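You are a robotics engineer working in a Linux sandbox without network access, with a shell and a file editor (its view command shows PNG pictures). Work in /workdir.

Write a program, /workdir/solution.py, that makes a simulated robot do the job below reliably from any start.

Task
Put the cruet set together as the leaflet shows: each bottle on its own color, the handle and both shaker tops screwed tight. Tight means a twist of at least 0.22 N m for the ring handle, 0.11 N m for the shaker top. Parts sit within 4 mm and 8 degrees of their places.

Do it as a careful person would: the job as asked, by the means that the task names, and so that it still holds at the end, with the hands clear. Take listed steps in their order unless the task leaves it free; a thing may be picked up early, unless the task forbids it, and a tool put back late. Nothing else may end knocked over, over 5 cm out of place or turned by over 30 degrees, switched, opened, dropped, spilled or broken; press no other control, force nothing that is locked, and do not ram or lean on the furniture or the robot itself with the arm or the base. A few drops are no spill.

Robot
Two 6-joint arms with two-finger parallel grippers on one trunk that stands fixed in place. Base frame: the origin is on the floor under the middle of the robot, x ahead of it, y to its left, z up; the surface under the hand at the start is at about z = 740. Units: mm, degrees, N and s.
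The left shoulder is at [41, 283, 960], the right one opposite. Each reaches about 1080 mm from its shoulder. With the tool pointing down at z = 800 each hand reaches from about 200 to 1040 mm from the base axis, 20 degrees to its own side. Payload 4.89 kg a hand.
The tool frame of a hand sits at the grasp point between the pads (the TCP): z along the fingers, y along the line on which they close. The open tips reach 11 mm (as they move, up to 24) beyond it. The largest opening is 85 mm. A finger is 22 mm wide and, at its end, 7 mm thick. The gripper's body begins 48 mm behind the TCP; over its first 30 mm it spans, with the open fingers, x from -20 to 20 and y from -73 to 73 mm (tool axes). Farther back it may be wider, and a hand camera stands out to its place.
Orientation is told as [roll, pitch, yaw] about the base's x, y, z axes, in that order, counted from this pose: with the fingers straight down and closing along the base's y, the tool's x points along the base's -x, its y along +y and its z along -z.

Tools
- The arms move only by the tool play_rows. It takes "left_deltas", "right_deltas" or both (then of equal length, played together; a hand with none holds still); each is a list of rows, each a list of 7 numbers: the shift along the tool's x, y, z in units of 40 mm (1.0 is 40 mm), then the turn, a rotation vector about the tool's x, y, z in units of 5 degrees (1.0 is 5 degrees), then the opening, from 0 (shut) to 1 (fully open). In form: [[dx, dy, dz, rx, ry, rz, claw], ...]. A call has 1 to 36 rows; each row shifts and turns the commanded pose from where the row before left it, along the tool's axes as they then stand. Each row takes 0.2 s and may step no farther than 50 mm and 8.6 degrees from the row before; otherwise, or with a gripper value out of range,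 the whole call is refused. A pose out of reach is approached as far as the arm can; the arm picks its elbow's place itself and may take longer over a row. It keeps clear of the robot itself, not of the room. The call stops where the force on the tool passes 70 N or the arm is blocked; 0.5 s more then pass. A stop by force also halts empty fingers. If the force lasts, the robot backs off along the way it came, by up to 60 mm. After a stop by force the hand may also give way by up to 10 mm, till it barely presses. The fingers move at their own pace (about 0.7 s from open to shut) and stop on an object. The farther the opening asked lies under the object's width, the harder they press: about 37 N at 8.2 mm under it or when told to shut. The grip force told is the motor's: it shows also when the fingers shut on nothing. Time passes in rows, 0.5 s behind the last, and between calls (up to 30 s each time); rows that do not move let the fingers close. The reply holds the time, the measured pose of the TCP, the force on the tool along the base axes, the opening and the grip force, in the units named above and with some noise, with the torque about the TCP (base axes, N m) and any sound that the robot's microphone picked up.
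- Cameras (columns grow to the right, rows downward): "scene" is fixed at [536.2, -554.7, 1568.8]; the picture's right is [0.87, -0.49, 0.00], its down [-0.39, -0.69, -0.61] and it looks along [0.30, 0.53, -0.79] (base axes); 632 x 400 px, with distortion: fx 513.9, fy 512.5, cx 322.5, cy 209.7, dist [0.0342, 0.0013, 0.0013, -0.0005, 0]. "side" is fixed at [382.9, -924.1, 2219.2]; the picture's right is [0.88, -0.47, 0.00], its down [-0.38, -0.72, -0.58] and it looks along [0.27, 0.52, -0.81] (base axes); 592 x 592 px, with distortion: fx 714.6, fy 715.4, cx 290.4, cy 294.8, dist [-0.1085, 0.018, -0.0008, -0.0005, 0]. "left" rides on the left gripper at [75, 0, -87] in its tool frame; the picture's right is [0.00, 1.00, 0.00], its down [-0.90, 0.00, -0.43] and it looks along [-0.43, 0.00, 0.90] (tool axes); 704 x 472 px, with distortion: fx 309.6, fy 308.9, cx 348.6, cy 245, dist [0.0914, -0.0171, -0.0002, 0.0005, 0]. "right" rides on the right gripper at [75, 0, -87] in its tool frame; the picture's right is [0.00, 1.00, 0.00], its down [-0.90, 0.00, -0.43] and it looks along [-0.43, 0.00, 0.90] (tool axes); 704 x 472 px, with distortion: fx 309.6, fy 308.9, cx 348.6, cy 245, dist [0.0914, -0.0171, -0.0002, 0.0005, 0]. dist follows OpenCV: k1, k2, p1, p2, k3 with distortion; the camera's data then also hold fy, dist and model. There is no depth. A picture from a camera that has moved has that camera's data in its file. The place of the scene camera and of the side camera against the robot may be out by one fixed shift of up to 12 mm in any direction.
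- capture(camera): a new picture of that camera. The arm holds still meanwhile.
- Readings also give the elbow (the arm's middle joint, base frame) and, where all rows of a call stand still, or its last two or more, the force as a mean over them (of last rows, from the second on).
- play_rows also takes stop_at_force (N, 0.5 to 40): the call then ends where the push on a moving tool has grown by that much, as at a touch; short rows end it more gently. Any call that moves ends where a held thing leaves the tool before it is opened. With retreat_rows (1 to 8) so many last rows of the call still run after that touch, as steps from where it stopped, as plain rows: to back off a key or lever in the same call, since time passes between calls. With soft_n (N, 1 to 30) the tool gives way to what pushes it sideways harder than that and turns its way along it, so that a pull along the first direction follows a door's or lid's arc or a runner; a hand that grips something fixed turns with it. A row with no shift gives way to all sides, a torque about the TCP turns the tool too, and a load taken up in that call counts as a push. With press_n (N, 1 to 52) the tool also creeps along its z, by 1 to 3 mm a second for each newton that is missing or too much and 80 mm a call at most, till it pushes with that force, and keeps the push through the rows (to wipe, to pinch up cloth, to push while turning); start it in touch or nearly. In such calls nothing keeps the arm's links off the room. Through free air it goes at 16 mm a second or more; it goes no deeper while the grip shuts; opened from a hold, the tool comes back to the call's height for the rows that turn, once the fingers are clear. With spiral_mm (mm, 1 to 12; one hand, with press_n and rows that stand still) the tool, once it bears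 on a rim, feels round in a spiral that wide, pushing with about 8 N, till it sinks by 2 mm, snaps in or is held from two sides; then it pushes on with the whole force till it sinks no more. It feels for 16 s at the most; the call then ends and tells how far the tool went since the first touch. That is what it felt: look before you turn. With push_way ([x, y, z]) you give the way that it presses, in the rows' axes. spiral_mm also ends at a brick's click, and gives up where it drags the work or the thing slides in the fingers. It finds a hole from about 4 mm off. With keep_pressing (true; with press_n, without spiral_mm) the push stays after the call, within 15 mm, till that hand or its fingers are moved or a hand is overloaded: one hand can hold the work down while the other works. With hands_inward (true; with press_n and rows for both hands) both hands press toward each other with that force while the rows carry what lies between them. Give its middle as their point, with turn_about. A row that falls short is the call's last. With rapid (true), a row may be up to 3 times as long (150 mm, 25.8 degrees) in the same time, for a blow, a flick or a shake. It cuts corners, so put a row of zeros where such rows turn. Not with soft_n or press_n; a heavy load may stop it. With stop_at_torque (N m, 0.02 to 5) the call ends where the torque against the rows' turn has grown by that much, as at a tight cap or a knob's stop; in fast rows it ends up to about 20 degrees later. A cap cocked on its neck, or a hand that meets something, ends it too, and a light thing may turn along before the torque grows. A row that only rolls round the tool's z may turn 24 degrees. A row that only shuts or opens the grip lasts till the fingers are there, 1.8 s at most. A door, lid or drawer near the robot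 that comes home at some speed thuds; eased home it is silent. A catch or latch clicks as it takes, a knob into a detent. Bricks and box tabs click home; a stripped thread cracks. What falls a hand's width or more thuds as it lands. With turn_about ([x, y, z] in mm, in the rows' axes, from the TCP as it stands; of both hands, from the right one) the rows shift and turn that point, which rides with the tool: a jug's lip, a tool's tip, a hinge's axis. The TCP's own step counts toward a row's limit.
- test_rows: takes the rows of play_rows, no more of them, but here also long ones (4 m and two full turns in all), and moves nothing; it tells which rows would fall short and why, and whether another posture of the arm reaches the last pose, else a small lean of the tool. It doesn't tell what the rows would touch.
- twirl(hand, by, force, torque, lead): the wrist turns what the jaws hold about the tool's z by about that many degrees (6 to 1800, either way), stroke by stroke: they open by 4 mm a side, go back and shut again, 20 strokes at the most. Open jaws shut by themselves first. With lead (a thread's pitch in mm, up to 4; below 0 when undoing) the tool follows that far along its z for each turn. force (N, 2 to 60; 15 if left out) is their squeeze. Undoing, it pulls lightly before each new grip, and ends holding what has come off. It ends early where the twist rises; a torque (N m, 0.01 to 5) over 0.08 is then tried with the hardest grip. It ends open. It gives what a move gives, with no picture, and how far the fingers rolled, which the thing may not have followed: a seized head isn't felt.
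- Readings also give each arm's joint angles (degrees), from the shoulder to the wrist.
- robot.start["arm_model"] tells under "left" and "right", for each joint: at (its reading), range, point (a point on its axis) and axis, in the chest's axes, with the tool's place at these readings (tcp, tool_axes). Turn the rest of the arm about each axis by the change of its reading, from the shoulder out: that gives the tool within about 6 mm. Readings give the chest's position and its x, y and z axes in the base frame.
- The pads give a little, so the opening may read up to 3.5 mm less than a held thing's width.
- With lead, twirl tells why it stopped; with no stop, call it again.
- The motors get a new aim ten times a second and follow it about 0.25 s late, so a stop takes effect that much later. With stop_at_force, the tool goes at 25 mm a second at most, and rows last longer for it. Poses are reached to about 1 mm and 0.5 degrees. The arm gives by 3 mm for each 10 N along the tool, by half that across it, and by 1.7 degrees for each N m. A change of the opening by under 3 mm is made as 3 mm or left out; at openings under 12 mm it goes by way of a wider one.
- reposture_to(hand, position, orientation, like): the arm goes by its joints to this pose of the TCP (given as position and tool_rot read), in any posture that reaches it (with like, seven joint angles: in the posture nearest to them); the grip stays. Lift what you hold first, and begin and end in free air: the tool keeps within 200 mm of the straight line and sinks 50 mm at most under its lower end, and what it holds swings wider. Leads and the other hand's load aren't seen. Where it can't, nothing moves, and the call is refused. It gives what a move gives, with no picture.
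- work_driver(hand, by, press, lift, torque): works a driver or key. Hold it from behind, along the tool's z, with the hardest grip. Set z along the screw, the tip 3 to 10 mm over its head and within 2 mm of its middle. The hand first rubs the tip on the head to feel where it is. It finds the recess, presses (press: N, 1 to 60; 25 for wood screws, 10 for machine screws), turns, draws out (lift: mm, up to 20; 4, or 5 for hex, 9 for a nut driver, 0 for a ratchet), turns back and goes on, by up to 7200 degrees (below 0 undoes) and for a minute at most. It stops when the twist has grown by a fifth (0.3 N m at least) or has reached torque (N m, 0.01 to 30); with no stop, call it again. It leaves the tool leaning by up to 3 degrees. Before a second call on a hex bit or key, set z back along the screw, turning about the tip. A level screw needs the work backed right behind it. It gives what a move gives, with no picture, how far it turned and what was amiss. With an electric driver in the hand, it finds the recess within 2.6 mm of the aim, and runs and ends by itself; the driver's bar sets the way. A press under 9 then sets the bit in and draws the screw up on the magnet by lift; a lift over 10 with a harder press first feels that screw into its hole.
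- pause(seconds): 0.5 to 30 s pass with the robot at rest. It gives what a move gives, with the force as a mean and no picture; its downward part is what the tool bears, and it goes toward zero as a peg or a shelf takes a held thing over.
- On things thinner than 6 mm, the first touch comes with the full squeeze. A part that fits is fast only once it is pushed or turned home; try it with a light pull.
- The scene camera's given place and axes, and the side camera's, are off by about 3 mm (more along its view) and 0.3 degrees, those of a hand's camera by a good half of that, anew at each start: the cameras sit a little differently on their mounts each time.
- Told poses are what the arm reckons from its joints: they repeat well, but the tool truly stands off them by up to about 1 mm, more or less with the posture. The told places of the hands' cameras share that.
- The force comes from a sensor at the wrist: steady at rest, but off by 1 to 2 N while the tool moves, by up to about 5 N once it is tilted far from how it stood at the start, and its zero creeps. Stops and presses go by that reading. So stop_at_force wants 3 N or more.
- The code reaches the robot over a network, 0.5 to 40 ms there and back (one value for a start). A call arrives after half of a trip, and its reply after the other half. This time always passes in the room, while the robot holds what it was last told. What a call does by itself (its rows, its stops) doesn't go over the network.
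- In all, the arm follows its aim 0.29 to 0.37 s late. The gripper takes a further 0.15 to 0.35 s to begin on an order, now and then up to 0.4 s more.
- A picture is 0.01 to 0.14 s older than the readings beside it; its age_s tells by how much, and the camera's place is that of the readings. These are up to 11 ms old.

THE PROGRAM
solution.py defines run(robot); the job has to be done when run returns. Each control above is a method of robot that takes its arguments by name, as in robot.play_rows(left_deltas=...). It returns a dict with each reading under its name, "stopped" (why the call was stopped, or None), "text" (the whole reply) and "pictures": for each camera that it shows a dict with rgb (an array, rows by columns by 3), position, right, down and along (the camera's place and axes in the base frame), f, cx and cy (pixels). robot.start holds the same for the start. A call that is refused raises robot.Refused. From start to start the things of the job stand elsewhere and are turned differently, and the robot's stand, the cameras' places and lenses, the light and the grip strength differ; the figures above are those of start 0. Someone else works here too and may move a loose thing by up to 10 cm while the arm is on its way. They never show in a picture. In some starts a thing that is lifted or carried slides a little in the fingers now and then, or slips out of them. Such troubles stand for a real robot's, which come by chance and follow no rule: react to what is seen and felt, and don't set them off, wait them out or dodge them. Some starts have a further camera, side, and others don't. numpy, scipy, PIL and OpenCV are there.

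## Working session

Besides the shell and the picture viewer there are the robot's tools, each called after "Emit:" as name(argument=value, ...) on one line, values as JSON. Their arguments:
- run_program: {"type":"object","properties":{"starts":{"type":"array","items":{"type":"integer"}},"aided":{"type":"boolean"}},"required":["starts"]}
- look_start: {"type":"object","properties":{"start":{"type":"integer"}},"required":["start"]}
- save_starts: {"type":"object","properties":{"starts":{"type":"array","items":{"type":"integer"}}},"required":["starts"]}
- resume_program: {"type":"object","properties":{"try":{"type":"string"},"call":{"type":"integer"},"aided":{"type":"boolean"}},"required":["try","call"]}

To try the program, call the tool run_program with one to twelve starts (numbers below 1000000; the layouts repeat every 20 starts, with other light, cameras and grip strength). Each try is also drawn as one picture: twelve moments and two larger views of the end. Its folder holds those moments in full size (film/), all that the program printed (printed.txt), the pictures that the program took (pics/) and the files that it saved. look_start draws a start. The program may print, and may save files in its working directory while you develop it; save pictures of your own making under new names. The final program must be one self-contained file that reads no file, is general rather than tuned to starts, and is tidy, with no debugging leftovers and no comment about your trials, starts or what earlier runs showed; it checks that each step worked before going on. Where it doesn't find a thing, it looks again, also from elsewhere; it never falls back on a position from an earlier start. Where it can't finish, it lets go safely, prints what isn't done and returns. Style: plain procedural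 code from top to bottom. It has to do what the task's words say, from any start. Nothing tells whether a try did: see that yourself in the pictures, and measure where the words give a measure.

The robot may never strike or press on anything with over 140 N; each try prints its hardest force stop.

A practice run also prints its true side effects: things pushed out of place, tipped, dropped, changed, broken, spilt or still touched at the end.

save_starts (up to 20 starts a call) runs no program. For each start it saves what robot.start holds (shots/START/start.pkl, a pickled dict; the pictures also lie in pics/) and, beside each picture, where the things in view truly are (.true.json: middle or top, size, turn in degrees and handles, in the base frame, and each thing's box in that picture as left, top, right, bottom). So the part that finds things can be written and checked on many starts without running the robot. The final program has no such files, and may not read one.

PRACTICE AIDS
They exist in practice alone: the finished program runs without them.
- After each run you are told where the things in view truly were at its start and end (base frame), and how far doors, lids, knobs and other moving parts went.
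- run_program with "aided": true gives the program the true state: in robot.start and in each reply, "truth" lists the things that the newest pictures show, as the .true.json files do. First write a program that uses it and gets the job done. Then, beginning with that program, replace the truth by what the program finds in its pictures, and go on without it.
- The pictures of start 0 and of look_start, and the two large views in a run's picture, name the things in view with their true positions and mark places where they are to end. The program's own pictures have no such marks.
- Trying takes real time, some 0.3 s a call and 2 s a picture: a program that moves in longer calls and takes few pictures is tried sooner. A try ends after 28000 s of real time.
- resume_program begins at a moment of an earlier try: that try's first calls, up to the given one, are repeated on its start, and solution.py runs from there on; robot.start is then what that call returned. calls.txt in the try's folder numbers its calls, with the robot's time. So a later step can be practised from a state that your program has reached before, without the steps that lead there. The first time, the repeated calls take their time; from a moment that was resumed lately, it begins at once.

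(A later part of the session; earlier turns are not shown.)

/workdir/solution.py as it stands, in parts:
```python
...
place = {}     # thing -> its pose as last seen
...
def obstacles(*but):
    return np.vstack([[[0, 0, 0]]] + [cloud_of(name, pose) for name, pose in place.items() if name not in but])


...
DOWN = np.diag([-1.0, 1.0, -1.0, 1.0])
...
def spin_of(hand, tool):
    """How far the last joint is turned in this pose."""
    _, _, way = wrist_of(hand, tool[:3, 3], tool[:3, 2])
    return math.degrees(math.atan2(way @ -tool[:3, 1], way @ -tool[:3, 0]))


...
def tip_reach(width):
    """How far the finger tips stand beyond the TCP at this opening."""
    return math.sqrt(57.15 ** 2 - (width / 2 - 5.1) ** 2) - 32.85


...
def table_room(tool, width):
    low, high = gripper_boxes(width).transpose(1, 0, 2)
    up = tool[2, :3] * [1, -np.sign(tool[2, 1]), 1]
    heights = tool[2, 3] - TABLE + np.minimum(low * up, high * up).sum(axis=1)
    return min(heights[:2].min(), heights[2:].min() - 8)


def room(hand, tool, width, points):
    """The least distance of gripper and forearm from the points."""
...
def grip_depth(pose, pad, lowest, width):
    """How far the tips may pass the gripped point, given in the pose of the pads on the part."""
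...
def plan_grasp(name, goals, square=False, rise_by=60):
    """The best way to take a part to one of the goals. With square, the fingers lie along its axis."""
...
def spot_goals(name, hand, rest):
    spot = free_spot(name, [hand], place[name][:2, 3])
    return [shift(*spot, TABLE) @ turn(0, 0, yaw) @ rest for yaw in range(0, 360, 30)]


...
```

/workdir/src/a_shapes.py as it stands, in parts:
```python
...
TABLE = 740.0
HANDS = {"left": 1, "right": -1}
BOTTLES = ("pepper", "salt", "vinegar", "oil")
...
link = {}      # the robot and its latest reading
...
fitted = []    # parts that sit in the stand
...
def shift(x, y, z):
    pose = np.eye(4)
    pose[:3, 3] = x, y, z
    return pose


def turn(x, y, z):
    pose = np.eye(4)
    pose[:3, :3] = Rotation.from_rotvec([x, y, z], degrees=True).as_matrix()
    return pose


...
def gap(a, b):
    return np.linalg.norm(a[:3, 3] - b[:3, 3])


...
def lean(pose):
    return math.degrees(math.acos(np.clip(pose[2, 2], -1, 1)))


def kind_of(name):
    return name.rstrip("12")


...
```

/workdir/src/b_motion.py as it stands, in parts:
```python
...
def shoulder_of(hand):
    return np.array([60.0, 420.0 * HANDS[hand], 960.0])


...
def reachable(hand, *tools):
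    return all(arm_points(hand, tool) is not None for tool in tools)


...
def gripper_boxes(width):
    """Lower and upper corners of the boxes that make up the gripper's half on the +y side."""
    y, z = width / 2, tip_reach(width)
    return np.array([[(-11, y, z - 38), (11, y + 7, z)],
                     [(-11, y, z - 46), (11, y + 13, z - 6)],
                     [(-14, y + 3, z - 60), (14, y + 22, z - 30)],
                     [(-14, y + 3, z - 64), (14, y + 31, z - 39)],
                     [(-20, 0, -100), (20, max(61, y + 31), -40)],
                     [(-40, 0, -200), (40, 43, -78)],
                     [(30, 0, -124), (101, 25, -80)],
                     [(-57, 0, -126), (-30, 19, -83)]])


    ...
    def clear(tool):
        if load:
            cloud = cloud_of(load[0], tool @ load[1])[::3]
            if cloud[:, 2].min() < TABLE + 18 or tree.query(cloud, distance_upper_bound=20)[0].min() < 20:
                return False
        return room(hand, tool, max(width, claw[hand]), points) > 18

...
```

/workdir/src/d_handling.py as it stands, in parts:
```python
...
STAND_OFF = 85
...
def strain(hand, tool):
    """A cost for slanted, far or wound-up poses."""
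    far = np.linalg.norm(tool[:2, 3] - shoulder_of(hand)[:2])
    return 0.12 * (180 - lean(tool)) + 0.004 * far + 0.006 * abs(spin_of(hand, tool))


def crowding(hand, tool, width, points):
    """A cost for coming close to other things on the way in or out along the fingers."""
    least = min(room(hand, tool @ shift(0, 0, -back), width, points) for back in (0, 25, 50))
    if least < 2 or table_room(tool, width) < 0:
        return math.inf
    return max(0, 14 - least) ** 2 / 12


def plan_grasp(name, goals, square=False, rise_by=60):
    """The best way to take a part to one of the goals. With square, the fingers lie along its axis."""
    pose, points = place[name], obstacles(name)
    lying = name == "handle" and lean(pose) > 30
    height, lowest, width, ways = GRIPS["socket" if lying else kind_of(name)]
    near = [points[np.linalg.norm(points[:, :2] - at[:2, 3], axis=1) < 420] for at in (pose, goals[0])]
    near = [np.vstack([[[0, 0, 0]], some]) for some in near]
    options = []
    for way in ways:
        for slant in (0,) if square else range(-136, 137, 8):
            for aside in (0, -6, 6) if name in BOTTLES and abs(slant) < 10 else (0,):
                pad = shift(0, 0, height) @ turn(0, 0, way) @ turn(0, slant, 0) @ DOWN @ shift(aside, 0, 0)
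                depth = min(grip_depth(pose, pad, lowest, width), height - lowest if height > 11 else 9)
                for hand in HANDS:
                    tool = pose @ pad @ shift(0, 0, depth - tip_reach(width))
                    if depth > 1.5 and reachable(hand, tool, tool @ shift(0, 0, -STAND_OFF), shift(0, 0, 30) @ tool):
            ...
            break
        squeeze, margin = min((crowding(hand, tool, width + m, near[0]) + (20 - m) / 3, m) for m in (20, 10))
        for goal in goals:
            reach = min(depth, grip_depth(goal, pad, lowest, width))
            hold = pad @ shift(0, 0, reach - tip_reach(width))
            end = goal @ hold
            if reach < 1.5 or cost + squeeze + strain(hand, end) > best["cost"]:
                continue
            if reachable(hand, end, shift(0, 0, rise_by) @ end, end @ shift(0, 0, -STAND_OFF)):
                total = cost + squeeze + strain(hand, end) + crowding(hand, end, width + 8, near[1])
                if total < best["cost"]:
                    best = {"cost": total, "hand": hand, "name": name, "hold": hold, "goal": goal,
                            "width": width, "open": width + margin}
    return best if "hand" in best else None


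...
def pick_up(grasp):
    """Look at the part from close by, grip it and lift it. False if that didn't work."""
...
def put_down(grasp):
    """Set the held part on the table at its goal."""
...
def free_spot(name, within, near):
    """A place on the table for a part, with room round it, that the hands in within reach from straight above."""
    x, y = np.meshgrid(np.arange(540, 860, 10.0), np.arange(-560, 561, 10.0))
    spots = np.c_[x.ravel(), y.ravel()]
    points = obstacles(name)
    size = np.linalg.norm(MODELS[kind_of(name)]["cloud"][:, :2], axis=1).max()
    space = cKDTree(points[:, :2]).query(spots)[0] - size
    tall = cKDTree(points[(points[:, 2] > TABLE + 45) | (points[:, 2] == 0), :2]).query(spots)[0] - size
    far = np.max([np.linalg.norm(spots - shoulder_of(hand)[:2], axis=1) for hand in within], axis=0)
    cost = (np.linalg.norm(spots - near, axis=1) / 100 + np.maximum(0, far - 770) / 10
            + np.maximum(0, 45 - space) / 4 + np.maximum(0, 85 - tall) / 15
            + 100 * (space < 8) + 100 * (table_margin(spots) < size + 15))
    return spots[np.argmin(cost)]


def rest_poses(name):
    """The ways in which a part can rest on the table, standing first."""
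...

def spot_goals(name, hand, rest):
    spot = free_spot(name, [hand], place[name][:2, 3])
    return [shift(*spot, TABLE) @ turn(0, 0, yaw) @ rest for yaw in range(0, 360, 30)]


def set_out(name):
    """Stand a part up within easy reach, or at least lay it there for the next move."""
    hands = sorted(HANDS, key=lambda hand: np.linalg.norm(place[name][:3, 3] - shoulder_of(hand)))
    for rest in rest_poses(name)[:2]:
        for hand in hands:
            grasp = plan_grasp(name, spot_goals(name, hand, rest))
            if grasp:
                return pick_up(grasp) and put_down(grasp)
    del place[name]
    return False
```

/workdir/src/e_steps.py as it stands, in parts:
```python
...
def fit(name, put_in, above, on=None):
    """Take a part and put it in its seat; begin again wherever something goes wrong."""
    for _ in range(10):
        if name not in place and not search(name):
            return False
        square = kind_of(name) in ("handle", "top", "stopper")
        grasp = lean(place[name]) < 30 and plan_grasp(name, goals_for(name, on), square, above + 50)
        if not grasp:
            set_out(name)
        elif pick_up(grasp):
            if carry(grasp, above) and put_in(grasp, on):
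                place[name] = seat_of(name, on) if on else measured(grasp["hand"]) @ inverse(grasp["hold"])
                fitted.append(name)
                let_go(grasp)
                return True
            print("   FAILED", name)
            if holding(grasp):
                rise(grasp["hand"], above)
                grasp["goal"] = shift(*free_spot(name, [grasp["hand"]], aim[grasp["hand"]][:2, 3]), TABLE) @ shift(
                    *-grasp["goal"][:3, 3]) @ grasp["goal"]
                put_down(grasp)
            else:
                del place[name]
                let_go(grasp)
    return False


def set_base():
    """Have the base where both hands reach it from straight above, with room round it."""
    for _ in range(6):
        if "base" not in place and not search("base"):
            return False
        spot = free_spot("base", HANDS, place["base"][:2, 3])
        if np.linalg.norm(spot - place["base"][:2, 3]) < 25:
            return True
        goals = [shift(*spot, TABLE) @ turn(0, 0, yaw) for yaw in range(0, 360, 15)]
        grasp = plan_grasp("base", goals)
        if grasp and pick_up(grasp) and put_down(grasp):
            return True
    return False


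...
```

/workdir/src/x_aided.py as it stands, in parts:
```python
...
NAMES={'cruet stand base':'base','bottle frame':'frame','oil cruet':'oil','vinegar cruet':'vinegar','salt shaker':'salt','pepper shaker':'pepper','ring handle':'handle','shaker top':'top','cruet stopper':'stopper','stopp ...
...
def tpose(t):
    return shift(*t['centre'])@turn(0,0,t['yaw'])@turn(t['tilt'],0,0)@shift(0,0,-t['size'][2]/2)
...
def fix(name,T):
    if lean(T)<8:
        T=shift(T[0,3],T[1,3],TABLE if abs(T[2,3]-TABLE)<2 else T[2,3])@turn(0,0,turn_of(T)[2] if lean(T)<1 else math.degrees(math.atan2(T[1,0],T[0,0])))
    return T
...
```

```bash
cd /workdir/src; python3 - <<'E'
s=open('d_handling.py').read()
s=s.replace('''            if reachable(hand, end, shift(0, 0, rise_by) @ end, end @ shift(0, 0, -STAND_OFF)):
                total = cost + squeeze + strain(hand, end) + crowding(hand, end, width + 8, near[1])
''','''            ends = [end @ turn(0, 0, sweep), end @ turn(0, 0, -sweep)] if sweep else [end]
            if reachable(hand, *ends, shift(0, 0, rise_by) @ end, end @ shift(0, 0, -STAND_OFF)):
                total = cost + squeeze + strain(hand, end) + max(crowding(hand, e, width + 8, near[1]) for e in ends)
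''').replace("square=False, rise_by=60","square=False, rise_by=60, sweep=0")
open('d_handling.py','w').write(s)
s=open('e_steps.py').read()
s=s.replace("square, above + 50)","square, above + 50, 35 * (kind_of(name) == 'top'))")
open('e_steps.py','w').write(s)
E
cat a_shapes.py b_motion.py d_handling.py e_steps.py x_aided.py > ../solution.py
```

```text
(no output)
```

Emit:
run_program(starts=[0], aided=true)

```text
start 0: the program ran to its end; ended at 887 s after 642 calls; force stops 0; side effects: none; picture: runs/014_start0/film.png
truly, at the start (base frame, mm): cruet stand base middle [868.0, 26.0, 782.0], turned 155.0 degrees; bottle frame middle [779.0, 239.0, 750.0], turned -106.0 degrees; oil cruet middle [801.0, -121.0, 790.0], turned -145.0 degrees; cruet stopper middle [863.0, 486.0, 760.0], turned 53.0 degrees; vinegar cruet middle [927.0, -230.0, 790.0], turned 51.0 degrees; cruet stopper middle [693.0, 439.0, 760.0], turned 51.0 degrees; salt shaker middle [689.0, -225.0, 779.0], turned 149.0 degrees; pepper shaker middle [803.0, -344.0, 779.0], turned 147.0 degrees; ring handle middle [1026.0, -2.0, 749.0], turned 107.0 degrees; shaker top middle [874.0, -124.0, 751.0], turned 136.0 degrees; shaker top middle [733.0, 38.0, 751.0], turned 60.0 degrees
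truly, at the end (base frame, mm): cruet stand base middle [600.0, -40.0, 782.0], turned 150.0 degrees; bottle frame middle [600.0, -40.0, 801.0], turned -120.0 degrees; oil cruet middle [612.0, -86.0, 802.0], turned 151.0 degrees; cruet stopper middle [613.0, -86.0, 858.0], turned -30.0 degrees; vinegar cruet middle [553.0, -52.0, 802.0], turned 150.0 degrees; cruet stopper middle [554.0, -52.0, 858.0], turned 0.0 degrees; salt shaker middle [647.0, -28.0, 791.0], turned -123.0 degrees; pepper shaker middle [588.0, 6.0, 791.0], turned -123.0 degrees; ring handle middle [842.0, -229.0, 749.0], turned 90.0 degrees; shaker top middle [647.0, -28.0, 829.0], turned 167.0 degrees; shaker top middle [588.0, 6.0, 829.0], turned 92.0 degrees
-0.8, 0.6])
AFTER salt [647.0, -28.0, 791.0] -120.0 0 [752.0, 830.0]
pick_up t=455 ('vinegar', 'right', True, 'tilt', 0, 'cost', 7.0, 'w', 36.0)
HELD vinegar off(tool) [-0.7  1.   1.6] tilt 1 exp 1 w 36.0 SLID
touch_down t=468 ('vinegar', 0.3, [-0.3, -0.2, 0.3])
AFTER vinegar [553.0, -52.0, 802.0] 150.0 0 [752.0, 852.0]
pick_up t=485 ('oil', 'right', True, 'tilt', 0, 'cost', 6.8, 'w', 36.0)
HELD oil off(tool) [ 0.7  0.7 -0.7] tilt 0 exp 0 w 36.0 
touch_down t=495 ('oil', -0.1, [-0.2, -0.9, 0.2])
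AFTER oil [613.0, -86.0, 802.0] 150.0 0 [752.0, 852.0]
pick_up t=517 ('top1', 'right', False, 'tilt', 0, 'cost', 9.8, 'w', 49.1)
found top1 [919.0, -182.0, 751.0] 137.0 0
pick_up t=562 ('top1', 'right', True, 'tilt', 0, 'cost', 9.9, 'w', 28.4)
HELD top1 off(tool) [ 0.   1.  -0.3] tilt 0 exp 0 w 28.4 
touch_down t=571 ('top1', 3.8, [0.5, -0.5, 1.9])
   twist -0.000806684966027427 850.3
   twist 0.009350360544039892 850.3
   twist 0.13940039676025492 850.3
   twist 0.15928643265840228 850.3
   twist 0.1692456287233462 850.3
   twist 0.20939335936692002 850.2
screw t=659 ('top1', True)
AFTER top1 [647.0, -28.0, 829.0] 166.0 0 [818.0, 840.0]
pick_up t=682 ('top2', 'right', True, 'tilt', 0, 'cost', 9.6, 'w', 28.7)
HELD top2 off(tool) [-1.1  1.  -0.4] tilt 0 exp 0 w 28.7 
touch_down t=689 ('top2', 10.3, [0.3, -0.4, -0.5])
touch_down t=694 ('top2', 11.5, [-0.2, -0.3, 1.1])
touch_down t=699 ('top2', 10.6, [-0.2, -0.6, 0.0])
touch_down t=705 ('top2', 3.8, [0.7, 0.3, 1.3])
   twist 0.020039463636389934 851.3
   twist 0.01977611543417721 851.3
   twist 0.030383576021367435 851.4
   twist 0.15969308770659799 851.3
   twist 0.17021153268454092 851.3
   twist 0.18963760657497164 851.0
   twist 0.2206471802890448 851.0
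screw t=794 ('top2', True)
AFTER top2 [588.0, 6.0, 829.0] 92.0 0 [818.0, 840.0]
pick_up t=817 ('stopper1', 'left', True, 'tilt', 0, 'cost', 7.8, 'w', 20.7)
HELD stopper1 off(tool) [-0.8  0.1 -0.7] tilt 0 exp 0 w 20.7 
touch_down t=828 ('stopper1', 9.6, [0.0, -0.1, -1.0])
   pushed 4.2999999999999545 [0.0, 0.4, 0.3]
   pressed -2.4719860862214773 [-2.9, 2.8, 33.6]
AFTER stopper1 [613.0, -86.0, 858.0] -30.0 0 [838.0, 879.0]
pick_up t=858 ('stopper2', 'left', True, 'tilt', 0, 'cost', 5.7, 'w', 20.7)
HELD stopper2 off(tool) [ 0.6 -0.4  0.3] tilt 0 exp 0 w 20.7 
touch_down t=869 ('stopper2', 9.4, [-0.5, 0.1, -1.5])
   pushed 4.0 [0.1, 0.0, 0.1]
   pressed -2.471986086221591 [-3.1, 3.3, 35.2]
AFTER stopper2 [554.0, -52.0, 858.0] 0.0 0 [838.0, 879.0]
not done: ['handle']
```

```bash
cd /workdir; head -c 5000 runs/014_start0/printed.txt
```

```text
found base [868.0, 26.0, 782.0] 155.0 0
found frame [779.0, 239.0, 750.0] -106.0 0
found oil [801.0, -121.0, 790.0] -145.0 0
found stopper1 [863.0, 486.0, 760.0] 53.0 0
found vinegar [927.0, -230.0, 790.0] 51.0 0
found stopper2 [693.0, 439.0, 760.0] 51.0 0
found salt [689.0, -225.0, 779.0] 149.0 0
found pepper [803.0, -344.0, 779.0] 147.0 0
found handle [1026.0, -2.0, 749.0] 107.0 97
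found top1 [874.0, -124.0, 751.0] 136.0 0
found top2 [733.0, 38.0, 751.0] 60.0 0
found holder [870.0, 400.0, 751.0] -90.0 0
pick_up t=43 ('base', 'left', True, 'tilt', 8, 'cost', 9.4, 'w', 10.0)
HELD base off(tool) [-0.2 -0.6  0.3] tilt 0 exp 0 w 10.0 
touch_down t=53 ('base', -0.0, [0.0, 0.2, -12.0])
put_down t=57 ('base', True, [600.0, -40.0, 740.0])
pick_up t=115 ('frame', 'left', True, 'tilt', 0, 'cost', 7.6, 'w', 24.8)
HELD frame off(tool) [-0.1 -0.4  0.5] tilt 0 exp 0 w 24.8 
touch_down t=126 ('frame', 0.1, [0.2, 0.5, 0.9])
AFTER frame [600.0, -40.0, 801.0] -120.0 0 [790.0, 811.0]
pick_up t=152 ('handle', 'right', True, 'tilt', 31, 'cost', 15.9, 'w', 24.0)
HELD handle off(tool) [-0.4  0.1  0.1] tilt 97 exp 97 w 24.0 
touch_down t=161 ('handle', 0.0, [-0.5, -0.1, 0.9])
put_down t=164 ('handle', True, [800.0, -230.0, 754.0])
pick_up t=179 ('handle', 'right', True, 'tilt', 1, 'cost', 6.8, 'w', 24.0)
HELD handle off(tool) [0.4 1.6 0.2] tilt 97 exp 97 w 24.0 
touch_down t=187 ('handle', -0.1, [0.1, -0.7, 0.4])
put_down t=190 ('handle', True, [800.0, -230.0, 754.0])
pick_up t=205 ('handle', 'right', True, 'tilt', 1, 'cost', 6.5, 'w', 24.0)
HELD handle off(tool) [-0.5  0.5  0.8] tilt 97 exp 97 w 24.0 
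touch_down t=211 ('handle', 0.4, [-0.4, -0.2, 1.2])
put_down t=214 ('handle', True, [800.0, -230.0, 754.0])
pick_up t=229 ('handle', 'right', True, 'tilt', 1, 'cost', 6.5, 'w', 24.0)
HELD handle off(tool) [0.8 0.9 0.6] tilt 97 exp 97 w 24.0 
touch_down t=235 ('handle', 0.0, [0.1, -0.3, 1.2])
put_down t=238 ('handle', True, [800.0, -230.0, 754.0])
pick_up t=253 ('handle', 'right', True, 'tilt', 1, 'cost', 6.5, 'w', 24.0)
HELD handle off(tool) [-0.2 -0.2  0.3] tilt 97 exp 97 w 24.0 
touch_down t=257 ('handle', 0.1, [-0.5, -1.0, 1.2])
put_down t=260 ('handle', True, [800.0, -230.0, 754.0])
pick_up t=272 ('handle', 'right', True, 'tilt', 1, 'cost', 6.5, 'w', 23.6)
HELD handle off(tool) [-0.   0.9  1. ] tilt 97 exp 97 w 23.6 
touch_down t=278 ('handle', 0.1, [0.0, -0.5, 1.1])
put_down t=281 ('handle', True, [800.0, -230.0, 754.0])
pick_up t=295 ('handle', 'right', True, 'tilt', 1, 'cost', 6.5, 'w', 24.0)
HELD handle off(tool) [-0.3  0.4  0.6] tilt 97 exp 97 w 24.0 
touch_down t=302 ('handle', 0.3, [-0.2, -0.5, 1.3])
put_down t=304 ('handle', True, [800.0, -230.0, 754.0])
pick_up t=319 ('handle', 'right', True, 'tilt', 1, 'cost', 6.5, 'w', 24.0)
HELD handle off(tool) [-0.3  1.1  0.4] tilt 97 exp 97 w 24.0 
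touch_down t=324 ('handle', 0.2, [0.0, -0.5, 0.9])
put_down t=327 ('handle', True, [800.0, -230.0, 754.0])
pick_up t=342 ('handle', 'right', True, 'tilt', 1, 'cost', 6.5, 'w', 23.6)
HELD handle off(tool) [-0.6  1.1  0.7] tilt 97 exp 97 w 23.6 
touch_down t=348 ('handle', 0.1, [0.2, -0.3, 0.6])
put_down t=351 ('handle', True, [800.0, -230.0, 754.0])
pick_up t=366 ('handle', 'right', True, 'tilt', 1, 'cost', 6.5, 'w', 23.6)
HELD handle off(tool) [0.3 0.5 0.2] tilt 97 exp 97 w 23.6 
touch_down t=373 ('handle', 0.0, [-0.8, -0.3, 0.4])
put_down t=376 ('handle', True, [800.0, -230.0, 754.0])
pick_up t=391 ('pepper', 'right', True, 'tilt', 0, 'cost', 11.4, 'w', 36.0)
HELD pepper off(tool) [-1.4  0.9  0.2] tilt 0 exp 0 w 36.0 
touch_down t=404 ('pepper', -0.3, [0.3, -0.2, 0.7])
AFTER pepper [587.0, 6.0, 791.0] -120.0 0 [752.0, 830.0]
pick_up t=424 ('salt', 'right', True, 'tilt', 0, 'cost', 11.3, 'w', 36.0)
HELD salt off(tool) [-1.1  1.1  4.5] tilt 0 exp 0 w 36.0 SLID
touch_down t=435 ('salt', 0.2, [0.2, -0.8, 0.6])
AFTER salt [647.0, -28.0, 791.0] -120.0 0 [752.0, 830.0]
pick_up t=455 ('vinegar', 'right', True, 'tilt', 0, 'cost', 7.0, 'w', 36.0)
HELD vinegar off(tool) [-0.7  1.   1.6] tilt 1 exp 1 w 36.0 SLID
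touch_down t=468 ('vinegar', 0.3, [-0.3, -0.2, 0.3])
AFTER vinegar [553.0, -52.0, 802.0] 150.0 0 [752.0, 852.0]
pick_up t=485 ('oil', 'right', True, 'tilt', 0, 'cost', 6.8, 'w', 36.0)
HELD oil off(tool) [ 0.7  0.7 -0.7] tilt 0 exp 0 w 36.0 
touch_down t=495 ('oil', -0.1, [-0.2, -0.9, 0.2])
AFTER oil [613.0, -86.0, 802.0] 150.0 0 [752.0, 852.0]
pick_up t=517 ('top1', 'right', False, 'tilt', 0, 'cost', 9.8, 'w', 49.1)
found top1 [919.0, -182.0, 751.0] 137.0 0
pick_up t=562 ('top1', 'right', True, 'tilt', 0, 'cost', 9.9, 'w', 28.4)
HELD top1 off(tool) [ 0.   1.  -0.3] tilt 0 exp 0 w 28.4 
touch_down t=571 ('top1', 3.8, [0.5, -0.5, 1.9])
   twist -0.000806684966027427 850.3
   twist 0.009350360544039892 850.3
   twist 0.13940039676025492 850.3
   twist 0.15928643265840228 850.3
   twist 0.1692456287233462 850.3
   twist 0.20939335936692002 850.2
screw t=659 ('top1', True)
AFTER top1 [647.0, -28.0, 829.0] 166.0 0 [818.0, 840.0]
pick_up t=682 (
```

View /workdir/runs/014_start0/film.png

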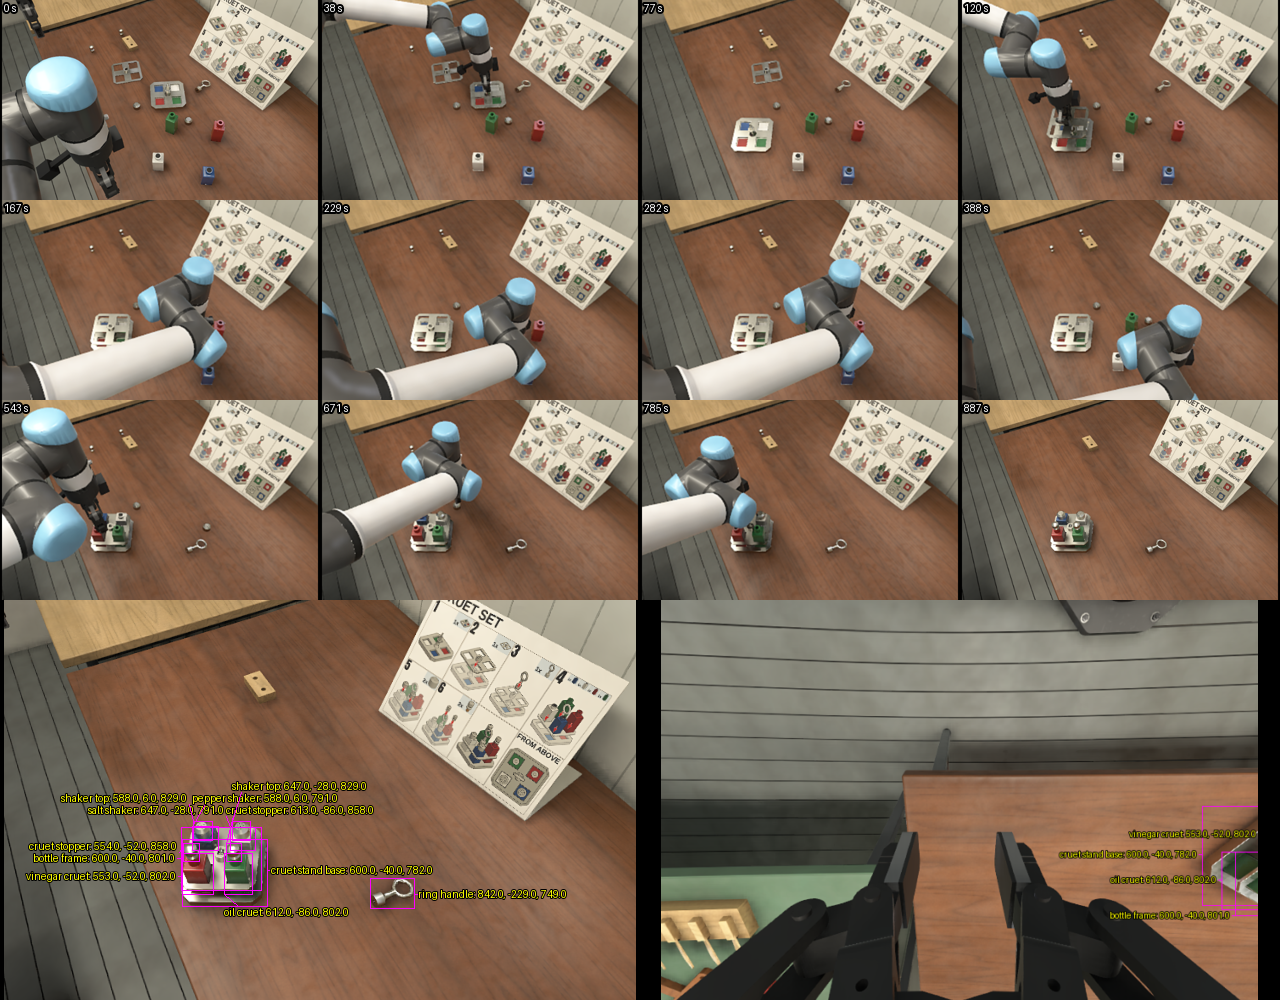

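```bash
cd /workdir; cat > /tmp/t2.py <<'E'
import sys,glob,pickle,time; sys.path.insert(0,'/workdir')
from solution import *
f=sorted(glob.glob('/workdir/runs/014_start0/p*look_handle.pkl'))[2]
pic,rd,tr,ex=pickle.load(open(f,'rb')); place.update(ex['place'])
print(place['handle'].round(1))
goals=spot_goals('handle','right',np.eye(4))
pose=place['handle']
for way in (90,270):
  for slant in (-48,48):
    pad = shift(0, 0, 11) @ turn(0, 0, way) @ turn(0, slant, 0) @ DOWN
    d=grip_depth(pose,pad,1.5,24); tool=pose@pad@shift(0,0,d-tip_reach(24))
    print(way,slant,d,grip_depth(goals[0],pad,1.5,24),reachable('right',tool),spin_of('right',tool),table_room(tool,44),room('right',tool,44,obstacles('handle')))
t=time.time(); print(plan_grasp('handle',goals),time.time()-t)
E
python3 /tmp/t2.py
```

```text
[[ 0.000e+00  1.000e-01  1.000e+00  8.000e+02]
 [ 1.000e+00 -0.000e+00 -0.000e+00 -2.300e+02]
 [ 0.000e+00  1.000e+00 -1.000e-01  7.539e+02]
 [ 0.000e+00  0.000e+00  0.000e+00  1.000e+00]]
90 -48 -1 1.9807895605926618 False -177.1082443958813 -202.59611737973162 40.0
90 48 3.4412023009068666 1.9807895605926618 False 177.79208292448408 -5.771180518506824 0.0
270 -48 3.4412023009068666 1.9807895605926618 False -2.2079170755159345 3.4025658066123263 0.0
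270 48 -1 1.9807895605926618 False 2.8917556041187216 -202.59611737973162 16.537384676156545
None 0.25519824028015137
```

```bash
cd /workdir/src; python3 - <<'E'
s=open('d_handling.py').read()
s=s.replace('''def plan_grasp(name, goals, square=False, rise_by=60, sweep=0):
    """The best way to take a part to one of the goals. With square, the fingers lie along its axis."""
    pose, points = place[name], obstacles(name)
''','''def plan_grasp(name, pose, goals, square=False, rise_by=60, sweep=0):
    """The best way to take a part from a pose to one of the goals. With square, the fingers lie along its axis."""
    points = obstacles(name)
''')
i=s.index('def set_out')
s=s[:i]+'''def set_out(name):
    """Stand a part up within easy reach, or else lay it there so that it can be stood up next."""
    pose, rests = place[name], rest_poses(name)
    for hand in sorted(HANDS, key=lambda hand: np.linalg.norm(pose[:3, 3] - shoulder_of(hand))):
        standing = spot_goals(name, hand, rests[0])
        grasp = plan_grasp(name, pose, standing)
        if not grasp and rests[1:]:
            lying = [goal for goal in spot_goals(name, hand, rests[1]) if plan_grasp(name, goal, standing)]
            grasp = lying and plan_grasp(name, pose, lying)
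        if grasp:
            return pick_up(grasp) and put_down(grasp)
    del place[name]
    return False

'''
s=s.replace("np.maximum(0, far - 770) / 10","np.maximum(0, far - (770 if name == \"base\" else 700)) / 10")
open('d_handling.py','w').write(s)
s=open('e_steps.py').read()
s=s.replace("plan_grasp(name, goals_for","plan_grasp(name, place[name], goals_for").replace('plan_grasp("base", goals)','plan_grasp("base", place["base"], goals)')
open('e_steps.py','w').write(s)
E
cat a_shapes.py b_motion.py d_handling.py e_steps.py x_aided.py > ../solution.py
cat > /workdir/dev/plantest.py <<'E'
import sys,glob,json,time; sys.path.insert(0,'/workdir')
import solution as S
from solution import *
def load(s):
    place.clear(); fitted.clear()
    for f in sorted(glob.glob(f'/workdir/shots/{s}/pics/*.true.json')):
        for t in json.load(open(f)):
            k=NAMES.get(t['name'])
            if not k: continue
            T=fix(k,tpose(t)); names=[k+'1',k+'2'] if k in('top','stopper') else [k]
            if any(n in place and gap(place[n],T)<15 for n in names): continue
            for n in names:
                if n not in place: place[n]=T; break
log=[]
def pu(g):
    T=place[g['name']]@g['hold']; E=g['goal']@g['hold']; link['hand']=g['hand']
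    log.append(f"{g['name'][:4]}{g['hand'][0].upper()}{180-lean(T):.0f}/{180-lean(E):.0f}c{g['cost']:.0f}"); return True
def pd(g): place[g['name']]=g['goal']; log[-1]+='>%d,%d'%tuple(g['goal'][:2,3]); return True
S.pick_up=pu; S.put_down=pd; S.carry=lambda g,a:True; S.let_go=lambda g:None; S.search=lambda n:(log.append('LOST'+n),False)[1]
def ins(g,on):
    S.measured=lambda h:g['goal']@g['hold']; return True
for s in map(int,sys.argv[1:]):
    load(s); log.clear(); t=time.time()
    S.set_base()
    S.fit("frame", ins, 45); S.fit("handle", ins, 30)
    for name in BOTTLES: S.fit(name, ins, 58)
    for a,b in (('top1','salt'),('top2','pepper'),('stopper1','oil'),('stopper2','vinegar')): S.fit(a,ins,30,b)
    print(s,f'{time.time()-t:.0f}s',' '.join(log),flush=True)
E
cd /workdir; python3 dev/plantest.py $(seq 0 9) & python3 dev/plantest.py $(seq 10 19) > /tmp/o2; wait; cat /tmp/o2
```

```text
Traceback (most recent call last):
  File "/workdir/dev/plantest.py", line 23, in <module>
    load(s); log.clear(); t=time.time()
    ~~~~^^^
  File "/workdir/dev/plantest.py", line 8, in load
    k=NAMES.get(t['name'])
                ~^^^^^^^^
TypeError: string indices must be integers, not 'str'
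Traceback (most recent call last):
  File "/workdir/dev/plantest.py", line 23, in <module>
    load(s); log.clear(); t=time.time()
    ~~~~^^^
  File "/workdir/dev/plantest.py", line 8, in load
    k=NAMES.get(t['name'])
                ~^^^^^^^^
TypeError: string indices must be integers, not 'str'
```

```bash
cd /workdir; sed -i "s/for t in json.load(open(f)):/for t in json.load(open(f))['things']:/" dev/plantest.py; export OMP_NUM_THREADS=1; python3 dev/plantest.py $(seq 0 9) & python3 dev/plantest.py $(seq 10 19) > /tmp/o2; wait; cat /tmp/o2
```

```text
0 19s baseL8/8c9>600,-40 framL0/0c8 LOSThandle peppR0/0c12 saltR0/0c11 vineR0/0c7 oilR0/0c7 top1R0/0c10 top2R0/0c10 stopL0/0c8 stopL0/0c6
1 14s baseR0/0c7>550,-170 framR0/0c8 LOSThandle peppR0/0c10 saltR0/0c10 vineR0/0c6 oilR16/16c11 top1R0/0c9 top2R0/0c9 stopR0/0c6 stopL0/0c8
2 15s framL0/0c8 LOSThandle peppR0/0c13 saltL8/8c14 vineL0/0c7 oilR0/0c8 top1L8/8c9>730,220 top1L0/0c9 top2R8/8c9>730,-220 top2R0/0c9 stopL0/0c8 stopL0/0c7
3 16s baseL0/0c6>690,20 framL0/0c7 LOSThandle peppL8/8c14 saltL16/16c16 vineR0/0c9 oilL0/0c9 top1R0/0c11 top2R0/0c9 stopL8/8c9>760,410 stopL0/0c6 stopL0/0c7
4 22s baseL0/0c6>560,150 framL0/0c7 LOSThandle peppR0/0c13 saltL0/0c12 vineL0/0c7 oilR0/0c8 top1R0/0c10 top2R0/0c10 stopL0/0c6 stopL0/0c6
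5 17s baseR0/0c8>640,60 framL0/0c9 LOSThandle peppR0/0c12 saltR0/0c11 vineR0/0c7 oilR0/0c6 top1R0/0c9 top2R0/0c9 stopL0/0c7 stopL0/0c7
6 19s baseL0/0c6>640,-40 framL0/0c8 LOSThandle peppR0/0c12 saltR0/0c12 vineR0/0c7 oilR0/0c7 top1R0/0c9 top2R16/16c10>730,-220 top2R0/0c9 stopL8/8c9>740,260 stopL0/0c6 stopL0/0c7
7 25s baseL0/0c6>550,170 framL0/0c7 LOSThandle peppL0/0c10 saltL0/0c11 vineR0/0c8 oilL0/0c8 top1L0/0c9 top2L0/0c9 stopL0/0c5 stopL0/0c6
8 20s baseL0/0c6>550,-90 framL8/8c10 LOSThandle peppR0/0c11 saltR0/0c11 vineR8/8c8 oilR0/0c7 top1R0/0c9 top2R0/0c9 stopL0/0c7 stopL24/24c12>710,160 stopL0/0c6
9 20s baseL0/0c6>550,80 framL0/0c7 LOSThandle peppR0/0c13 saltR0/0c11 vineR8/8c9 oilR0/0c7 top1R0/0c10 top2R0/0c9 stopL8/8c9>750,310 stopL0/0c6 stopL16/16c10>750,320 stopL0/0c6
10 18s baseR8/8c9>550,-200 framR0/0c7 LOSThandle peppR0/0c10 saltR0/0c11 vineR0/0c6 oilR0/0c6 top1R0/0c9 top2R8/8c9>740,-260 top2R0/0c8 stopL0/0c8 stopL24/24c13>700,-140 stopR0/0c6
11 15s baseR16/16c10>550,-290 framR0/0c7 LOSThandle peppR0/0c11 saltR0/0c11 vineR0/0c6 oilR0/0c6 top1R0/0c8 top2R0/0c9 stopL0/0c7>740,260 stopL0/0c6>740,260 stopL0/0c6>740,260 stopL0/0c6>740,260 stopL0/0c6>740,260 stopL0/0c6>740,260 stopL0/0c6>740,260 stopL0/0c6>740,260 stopL0/0c6>740,260 stopL0/0c6>740,260 stopR0/0c7
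12 19s baseR0/0c7>630,90 framL0/0c9 LOSThandle peppL32/32c20 saltR0/0c12 vineL16/16c12 oilR0/0c9 top1R0/0c10 top2R0/0c10 stopL0/0c7 stopL0/0c6
13 21s baseL0/0c6>640,30 framL0/0c8 LOSThandle peppR0/0c13 saltL0/0c13 vineL8/8c9 oilL0/0c7 top1L8/8c9>720,190 top1L0/0c9 top2L0/0c9 stopL0/0c7 stopL8/8c8>750,310 stopL0/0c6
14 14s baseL0/0c7>580,-140 framL0/0c7 LOSThandle peppL0/0c11 saltR0/0c12 vineR0/0c6 oilR8/8c9 top1R0/0c9 top2R16/16c11>730,-220 top2R0/0c9 stopL0/0c7 stopL0/0c6
15 18s baseL8/8c8>560,50 framL0/0c7 LOSThandle peppL0/0c11 saltR0/0c13 vineR8/8c9 oilR0/0c7 top1R0/0c9 top2R8/8c8>730,-220 top2R0/0c9 stopL0/0c8 stopL0/0c6
16 20s baseL0/0c6>590,0 framL0/0c8 LOSThandle peppR8/8c15 saltR0/0c12 vineR24/24c13 oilL0/0c9 top1R0/0c11 top2R0/0c9 stopL16/16c12>720,190 stopL0/0c6 stopL0/0c7
17 18s baseL0/0c6>550,-140 framL0/0c8 LOSThandle peppR16/16c16 saltR0/0c11 vineR0/0c6 oilR0/0c6 top1R0/0c9 top2R0/0c8 stopL0/0c8 stopL0/0c7
18 18s baseL0/0c6>550,-10 framL0/0c7 LOSThandle peppR24/24c19 saltR0/0c11 vineR0/0c7 oilL16/16c12 top1R0/0c10 top2R0/0c9 stopL8/8c9>750,310 stopL0/0c6 stopL0/0c6
19 17s baseL8/8c9>550,-140 framL0/0c7 LOSThandle peppR0/0c12 saltR0/0c11 vineR0/0c6 oilR0/0c6 top1R8/8c8>760,-410 top1R0/0c9 top2R0/0c9 stopL0/0c8 stopL0/0c7
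```

```bash
cd /workdir; cat > /tmp/t2.py <<'E'
import sys; sys.argv=sys.argv[:1]; sys.path.insert(0,'/workdir/dev')
from plantest import *
load(1)
pose=place['handle']; print(pose.round(1))
goals=spot_goals('handle','left',np.eye(4))
for way,slant in ((90,48),(270,-48)):
    pad = shift(0, 0, 11) @ turn(0, 0, way) @ turn(0, slant, 0) @ DOWN
    d=grip_depth(pose,pad,1.5,24); tool=pose@pad@shift(0,0,d-tip_reach(24))
    print(way,slant,d,reachable('left',tool),spin_of('left',tool),table_room(tool,44),room('left',tool,44,obstacles('handle')))
    for g in goals[::2]:
        tool=g@pad@shift(0,0,2-tip_reach(24))
        print('  ',reachable('left',tool),round(spin_of('left',tool)),table_room(tool,32),room('left',tool,32,obstacles('handle')))
E
python3 /tmp/t2.py
```

```text
[[ 9.000e-01  1.000e-01  4.000e-01  6.334e+02]
 [ 4.000e-01 -1.000e-01 -9.000e-01  2.928e+02]
 [ 0.000e+00  1.000e+00 -1.000e-01  7.541e+02]
 [ 0.000e+00  0.000e+00  0.000e+00  1.000e+00]]
90 48 3.7742705361729523 True 142.0093401458018 -5.771180518506824 23.768315708426407
   True 61 1.90938178100172 40.0
   True 146 1.90938178100172 40.0
   True -148 1.90938178100172 24.909380179936043
   True -64 1.90938178100172 10.407030913727342
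   True -16 1.909381781001727 40.0
   True 15 1.90938178100172 40.0
270 -48 3.7742705361729523 True -37.99065985419821 3.4025658066123263 23.768315708426407
   True -119 -3.8853061279720364 40.0
   True -34 -3.8853061279720364 40.0
   True 32 -3.8853061279720364 24.909380179936043
   True 116 -3.8853061279720364 2.6714338099860697
   True 164 -3.8853061279720293 40.0
   True -165 -3.8853061279720364 40.0
```

```bash
cd /workdir/src; python3 - <<'E'
s=open('b_motion.py').read()
s=s.replace("""                     [(30, 0, -124), (101, 25, -80)],
""","""                     [(30, 0, -124), (88, 25, -80)],
                     [(88, 0, -124), (101, 25, -98)],
""")
open('b_motion.py','w').write(s)
s=open('d_handling.py').read()
s=s.replace('''    near = [points[np.linalg.norm(points[:, :2] - at[:2, 3], axis=1) < 420] for at in (pose, goals[0])]
    near = [np.vstack([[[0, 0, 0]], some]) for some in near]
''','''    floors = TABLE, goals[0][2, 3] + lowest - 3 if goals[0][2, 3] > TABLE + 10 and lean(goals[0]) < 1 else TABLE
    near = [np.vstack([points[:1], points[(np.linalg.norm(points[:, :2] - at[:2, 3], axis=1) < 420)
                                          & (points[:, 2] > floor)]]) for at, floor in zip((pose, goals[0]), floors)]
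''')
s=s.replace('''    spot = free_spot(name, [hand], place[name][:2, 3])
''','''    spot = free_spot(name, {hand: 780, nearest_hands("base")[0]: 720}, place[name][:2, 3])
''').replace('''def spot_goals''','''def nearest_hands(name):
    return sorted(HANDS, key=lambda hand: np.linalg.norm(place[name][:3, 3] - shoulder_of(hand)))


def spot_goals''').replace('''sorted(HANDS, key=lambda hand: np.linalg.norm(pose[:3, 3] - shoulder_of(hand))):
        standing''','''nearest_hands(name):
        standing''')
s=s.replace('''    far = np.max([np.linalg.norm(spots - shoulder_of(hand)[:2], axis=1) for hand in within], axis=0)''','''    far = np.max([np.linalg.norm(spots - shoulder_of(hand)[:2], axis=1) - reach
                  for hand, reach in within.items()], axis=0)''').replace('''np.maximum(0, far - (770 if name == "base" else 700)) / 10''','np.maximum(0, far) / 10')
open('d_handling.py','w').write(s)
s=open('e_steps.py').read()
s=s.replace('free_spot("base", HANDS,','free_spot("base", dict.fromkeys(HANDS, 770),').replace('free_spot(name, [grasp["hand"]],','free_spot(name, {grasp["hand"]: 720},')
open('e_steps.py','w').write(s)
E
cat a_shapes.py b_motion.py d_handling.py e_steps.py x_aided.py > ../solution.py; cd ..; export OMP_NUM_THREADS=1; python3 dev/plantest.py $(seq 0 9) > /tmp/o1 & python3 dev/plantest.py $(seq 10 19) > /tmp/o2; wait; cat /tmp/o1 /tmp/o2 | cut -c1-330
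```

```text
0 11s baseL8/8c9>600,-40 framL0/0c6 handR31/31c15>660,-350 handR49/48c27>660,-350 handR0/0c5 peppR8/8c9 saltR8/8c9 vineR8/8c9 oilR8/8c9 top1R0/0c17 top2R0/0c13 stopL0/0c7 stopL0/0c5
1 5s baseR0/0c7>550,-170 framR0/0c6 handL49/48c18>540,110 handL0/0c6 peppR8/8c8 saltR8/8c8 vineR8/8c8 oilR16/16c12 top1R0/0c16 top2R0/0c12 stopR0/0c6 stopL0/0c8
2 7s framL0/0c7 handL49/48c17>610,500 handL0/0c6 peppL8/8c10 saltL8/8c10 vineL0/0c8 oilR16/16c15 top1R8/8c9>750,220 top1L0/0c12 top2R8/8c9>570,-80 top2R0/0c11 stopL0/0c7 stopL0/0c7
3 8s baseL0/0c6>690,20 framL0/0c6 handL1/1c7>730,530 handL49/48c23>730,530 handL0/0c6 peppL8/8c10 saltL16/16c13 vineR0/0c9 oilL0/0c9 top1R0/0c13 top2R0/0c11 stopL8/8c9>780,400 stopL0/0c6 stopL0/0c7
4 7s baseL0/0c6>560,150 framL0/0c6 handL49/48c19>740,200 handL0/0c5 peppR8/8c10 saltR8/8c9 vineR0/0c7 oilR0/0c7 top1R0/0c12 top2R0/0c11 stopL0/0c6 stopL0/0c6
5 5s baseR0/0c8>640,60 framL0/0c8 handL49/48c18>780,400 handL0/0c6 peppR8/8c10 saltR8/8c9 vineR8/8c10 oilR8/8c9 top1R0/0c9 top2R0/0c14 stopL0/0c7 stopL0/0c6
6 6s baseL0/0c6>640,-40 framL0/0c6 handL49/48c18>540,120 handL0/0c6 peppR8/8c10 saltR8/8c9 vineR0/0c7 oilR16/16c13 top1R0/0c11 top2R16/16c11>740,-190 top2R0/0c11 stopL8/8c9>540,110 stopL0/0c5 stopL0/0c7
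7 7s baseL0/0c6>550,170 framL0/0c5 handL49/48c19>630,-20 handL0/0c5 peppL8/8c8 saltL8/8c9 vineR0/0c8 oilL0/0c8 top1L0/0c11 top2L0/0c11 stopL0/0c5 stopL0/0c6
8 13s baseL0/0c6>550,-90 framL8/8c9 handL1/1c7>550,100 handL49/48c25>550,100 handL0/0c6 peppR8/8c8 saltR8/8c9 vineR8/8c9 oilR0/0c7 top1R0/0c11 top2R0/0c10 stopL0/0c7 stopL24/24c12>590,70 stopL0/0c6
9 10s baseL0/0c6>550,80 framL0/0c5 handL15/15c11>760,280 handL49/48c17>760,280 handL0/0c5 peppR8/8c10 saltR8/8c9 vineR8/8c9 oilR0/0c14 top1R0/0c11 top2R0/0c11 stopL8/8c10>770,300 stopL0/0c6 stopL16/16c11>770,300 stopL0/0c5
10 5s baseR8/8c9>550,-200 framR0/0c6 handL49/48c19>600,50 handL0/0c6 peppR8/8c9 saltR8/8c8 vineR8/8c8 oilR8/8c8 top1R0/0c12 top2R8/8c9>760,-260 top2R0/0c15 stopL0/0c8 stopL24/24c13>710,-110 stopR0/0c6
11 7s baseR16/16c10>550,-290 framR0/0c6 handL49/48c19>570,80 handR0/0c6 peppR8/8c9 saltR8/8c8 vineR0/0c7 oilR16/16c12 top1R0/0c10 top2R0/0c11 stopL0/0c7>600,50 stopR0/0c6 stopR0/0c6
12 6s baseR0/0c7>630,90 framL0/0c8 handL49/48c17>630,280 handL0/0c5 peppL32/32c16 saltR8/8c10 vineL16/16c13 oilR8/8c11 top1R0/0c14 top2R0/0c10 stopL0/0c7 stopL0/0c5
13 14s baseL0/0c6>640,30 framL0/0c6 handL1/1c7>740,190 handL49/48c18>740,190 handL0/0c6 peppR8/8c10 saltR8/8c11 vineR8/8c9 oilR16/16c12 top1L8/8c10>730,170 top1L0/0c11 top2L0/0c11 stopL0/0c6 stopL8/8c8>770,300 stopL0/0c6
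14 5s baseL0/0c7>580,-140 framL0/0c6 handL49/48c18>660,-20 handL0/0c6 peppL8/8c9 saltR8/8c10 vineR0/0c6 oilR16/16c14 top1R0/0c10 top2R16/16c11>740,-190 top2R0/0c11 stopL0/0c7 stopL0/0c6
15 10s baseL8/8c8>560,50 framL0/0c5 handL1/1c7>770,300 handL49/48c21>770,300 handL0/0c6 peppL8/8c9 saltR8/8c10 vineR8/8c9 oilR16/16c13 top1R0/0c10 top2R8/8c8>540,-120 top2R0/0c10 stopL0/0c7 stopL0/0c6
16 11s baseL0/0c6>590,0 framL0/0c6 handR1/1c8>540,190 handL49/48c17>540,190 handL0/0c5 peppR8/8c10 saltR8/8c9 vineR24/24c14 oilL0/0c9 top1R0/0c13 top2R0/0c10 stopL16/16c12>730,160 stopL0/0c6 stopL0/0c7
17 11s baseL0/0c6>550,-140 framL0/0c6 handL1/1c6>540,110 handL49/48c17>540,110 handL0/0c6 peppR16/16c13 saltR8/8c9 vineR0/0c6 oilR0/0c6 top1R0/0c11 top2R0/0c10 stopL0/0c8 stopL0/0c6
18 12s baseL0/0c6>550,-10 framL0/0c5 handL1/1c7>540,-190 handR49/48c17>540,-200 handR0/0c5 peppR24/24c14 saltR8/8c9 vineR8/8c9 oilL16/16c13 top1R0/0c17 top2R0/0c13 stopL8/8c10>680,-60 stopL0/0c6 stopL0/0c6
19 4s baseL8/8c9>550,-140 framL0/0c6 handL49/48c18>570,80 handL0/0c6 peppR8/8c9 saltR8/8c8 vineR0/0c6 oilR0/0c6 top1R8/8c9>780,-410 top1R0/0c11 top2R0/0c11 stopL0/0c8 stopL0/0c7
```

```bash
cd /workdir/src; cat >> x_aided.py <<'E'
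import builtins
def print(*a,**k):
    if 'robot' in link:
        with open('log.txt','a') as f: builtins.print(*a,file=f)
E
cat a_shapes.py b_motion.py d_handling.py e_steps.py x_aided.py > ../solution.py
```

```text
(no output)
```

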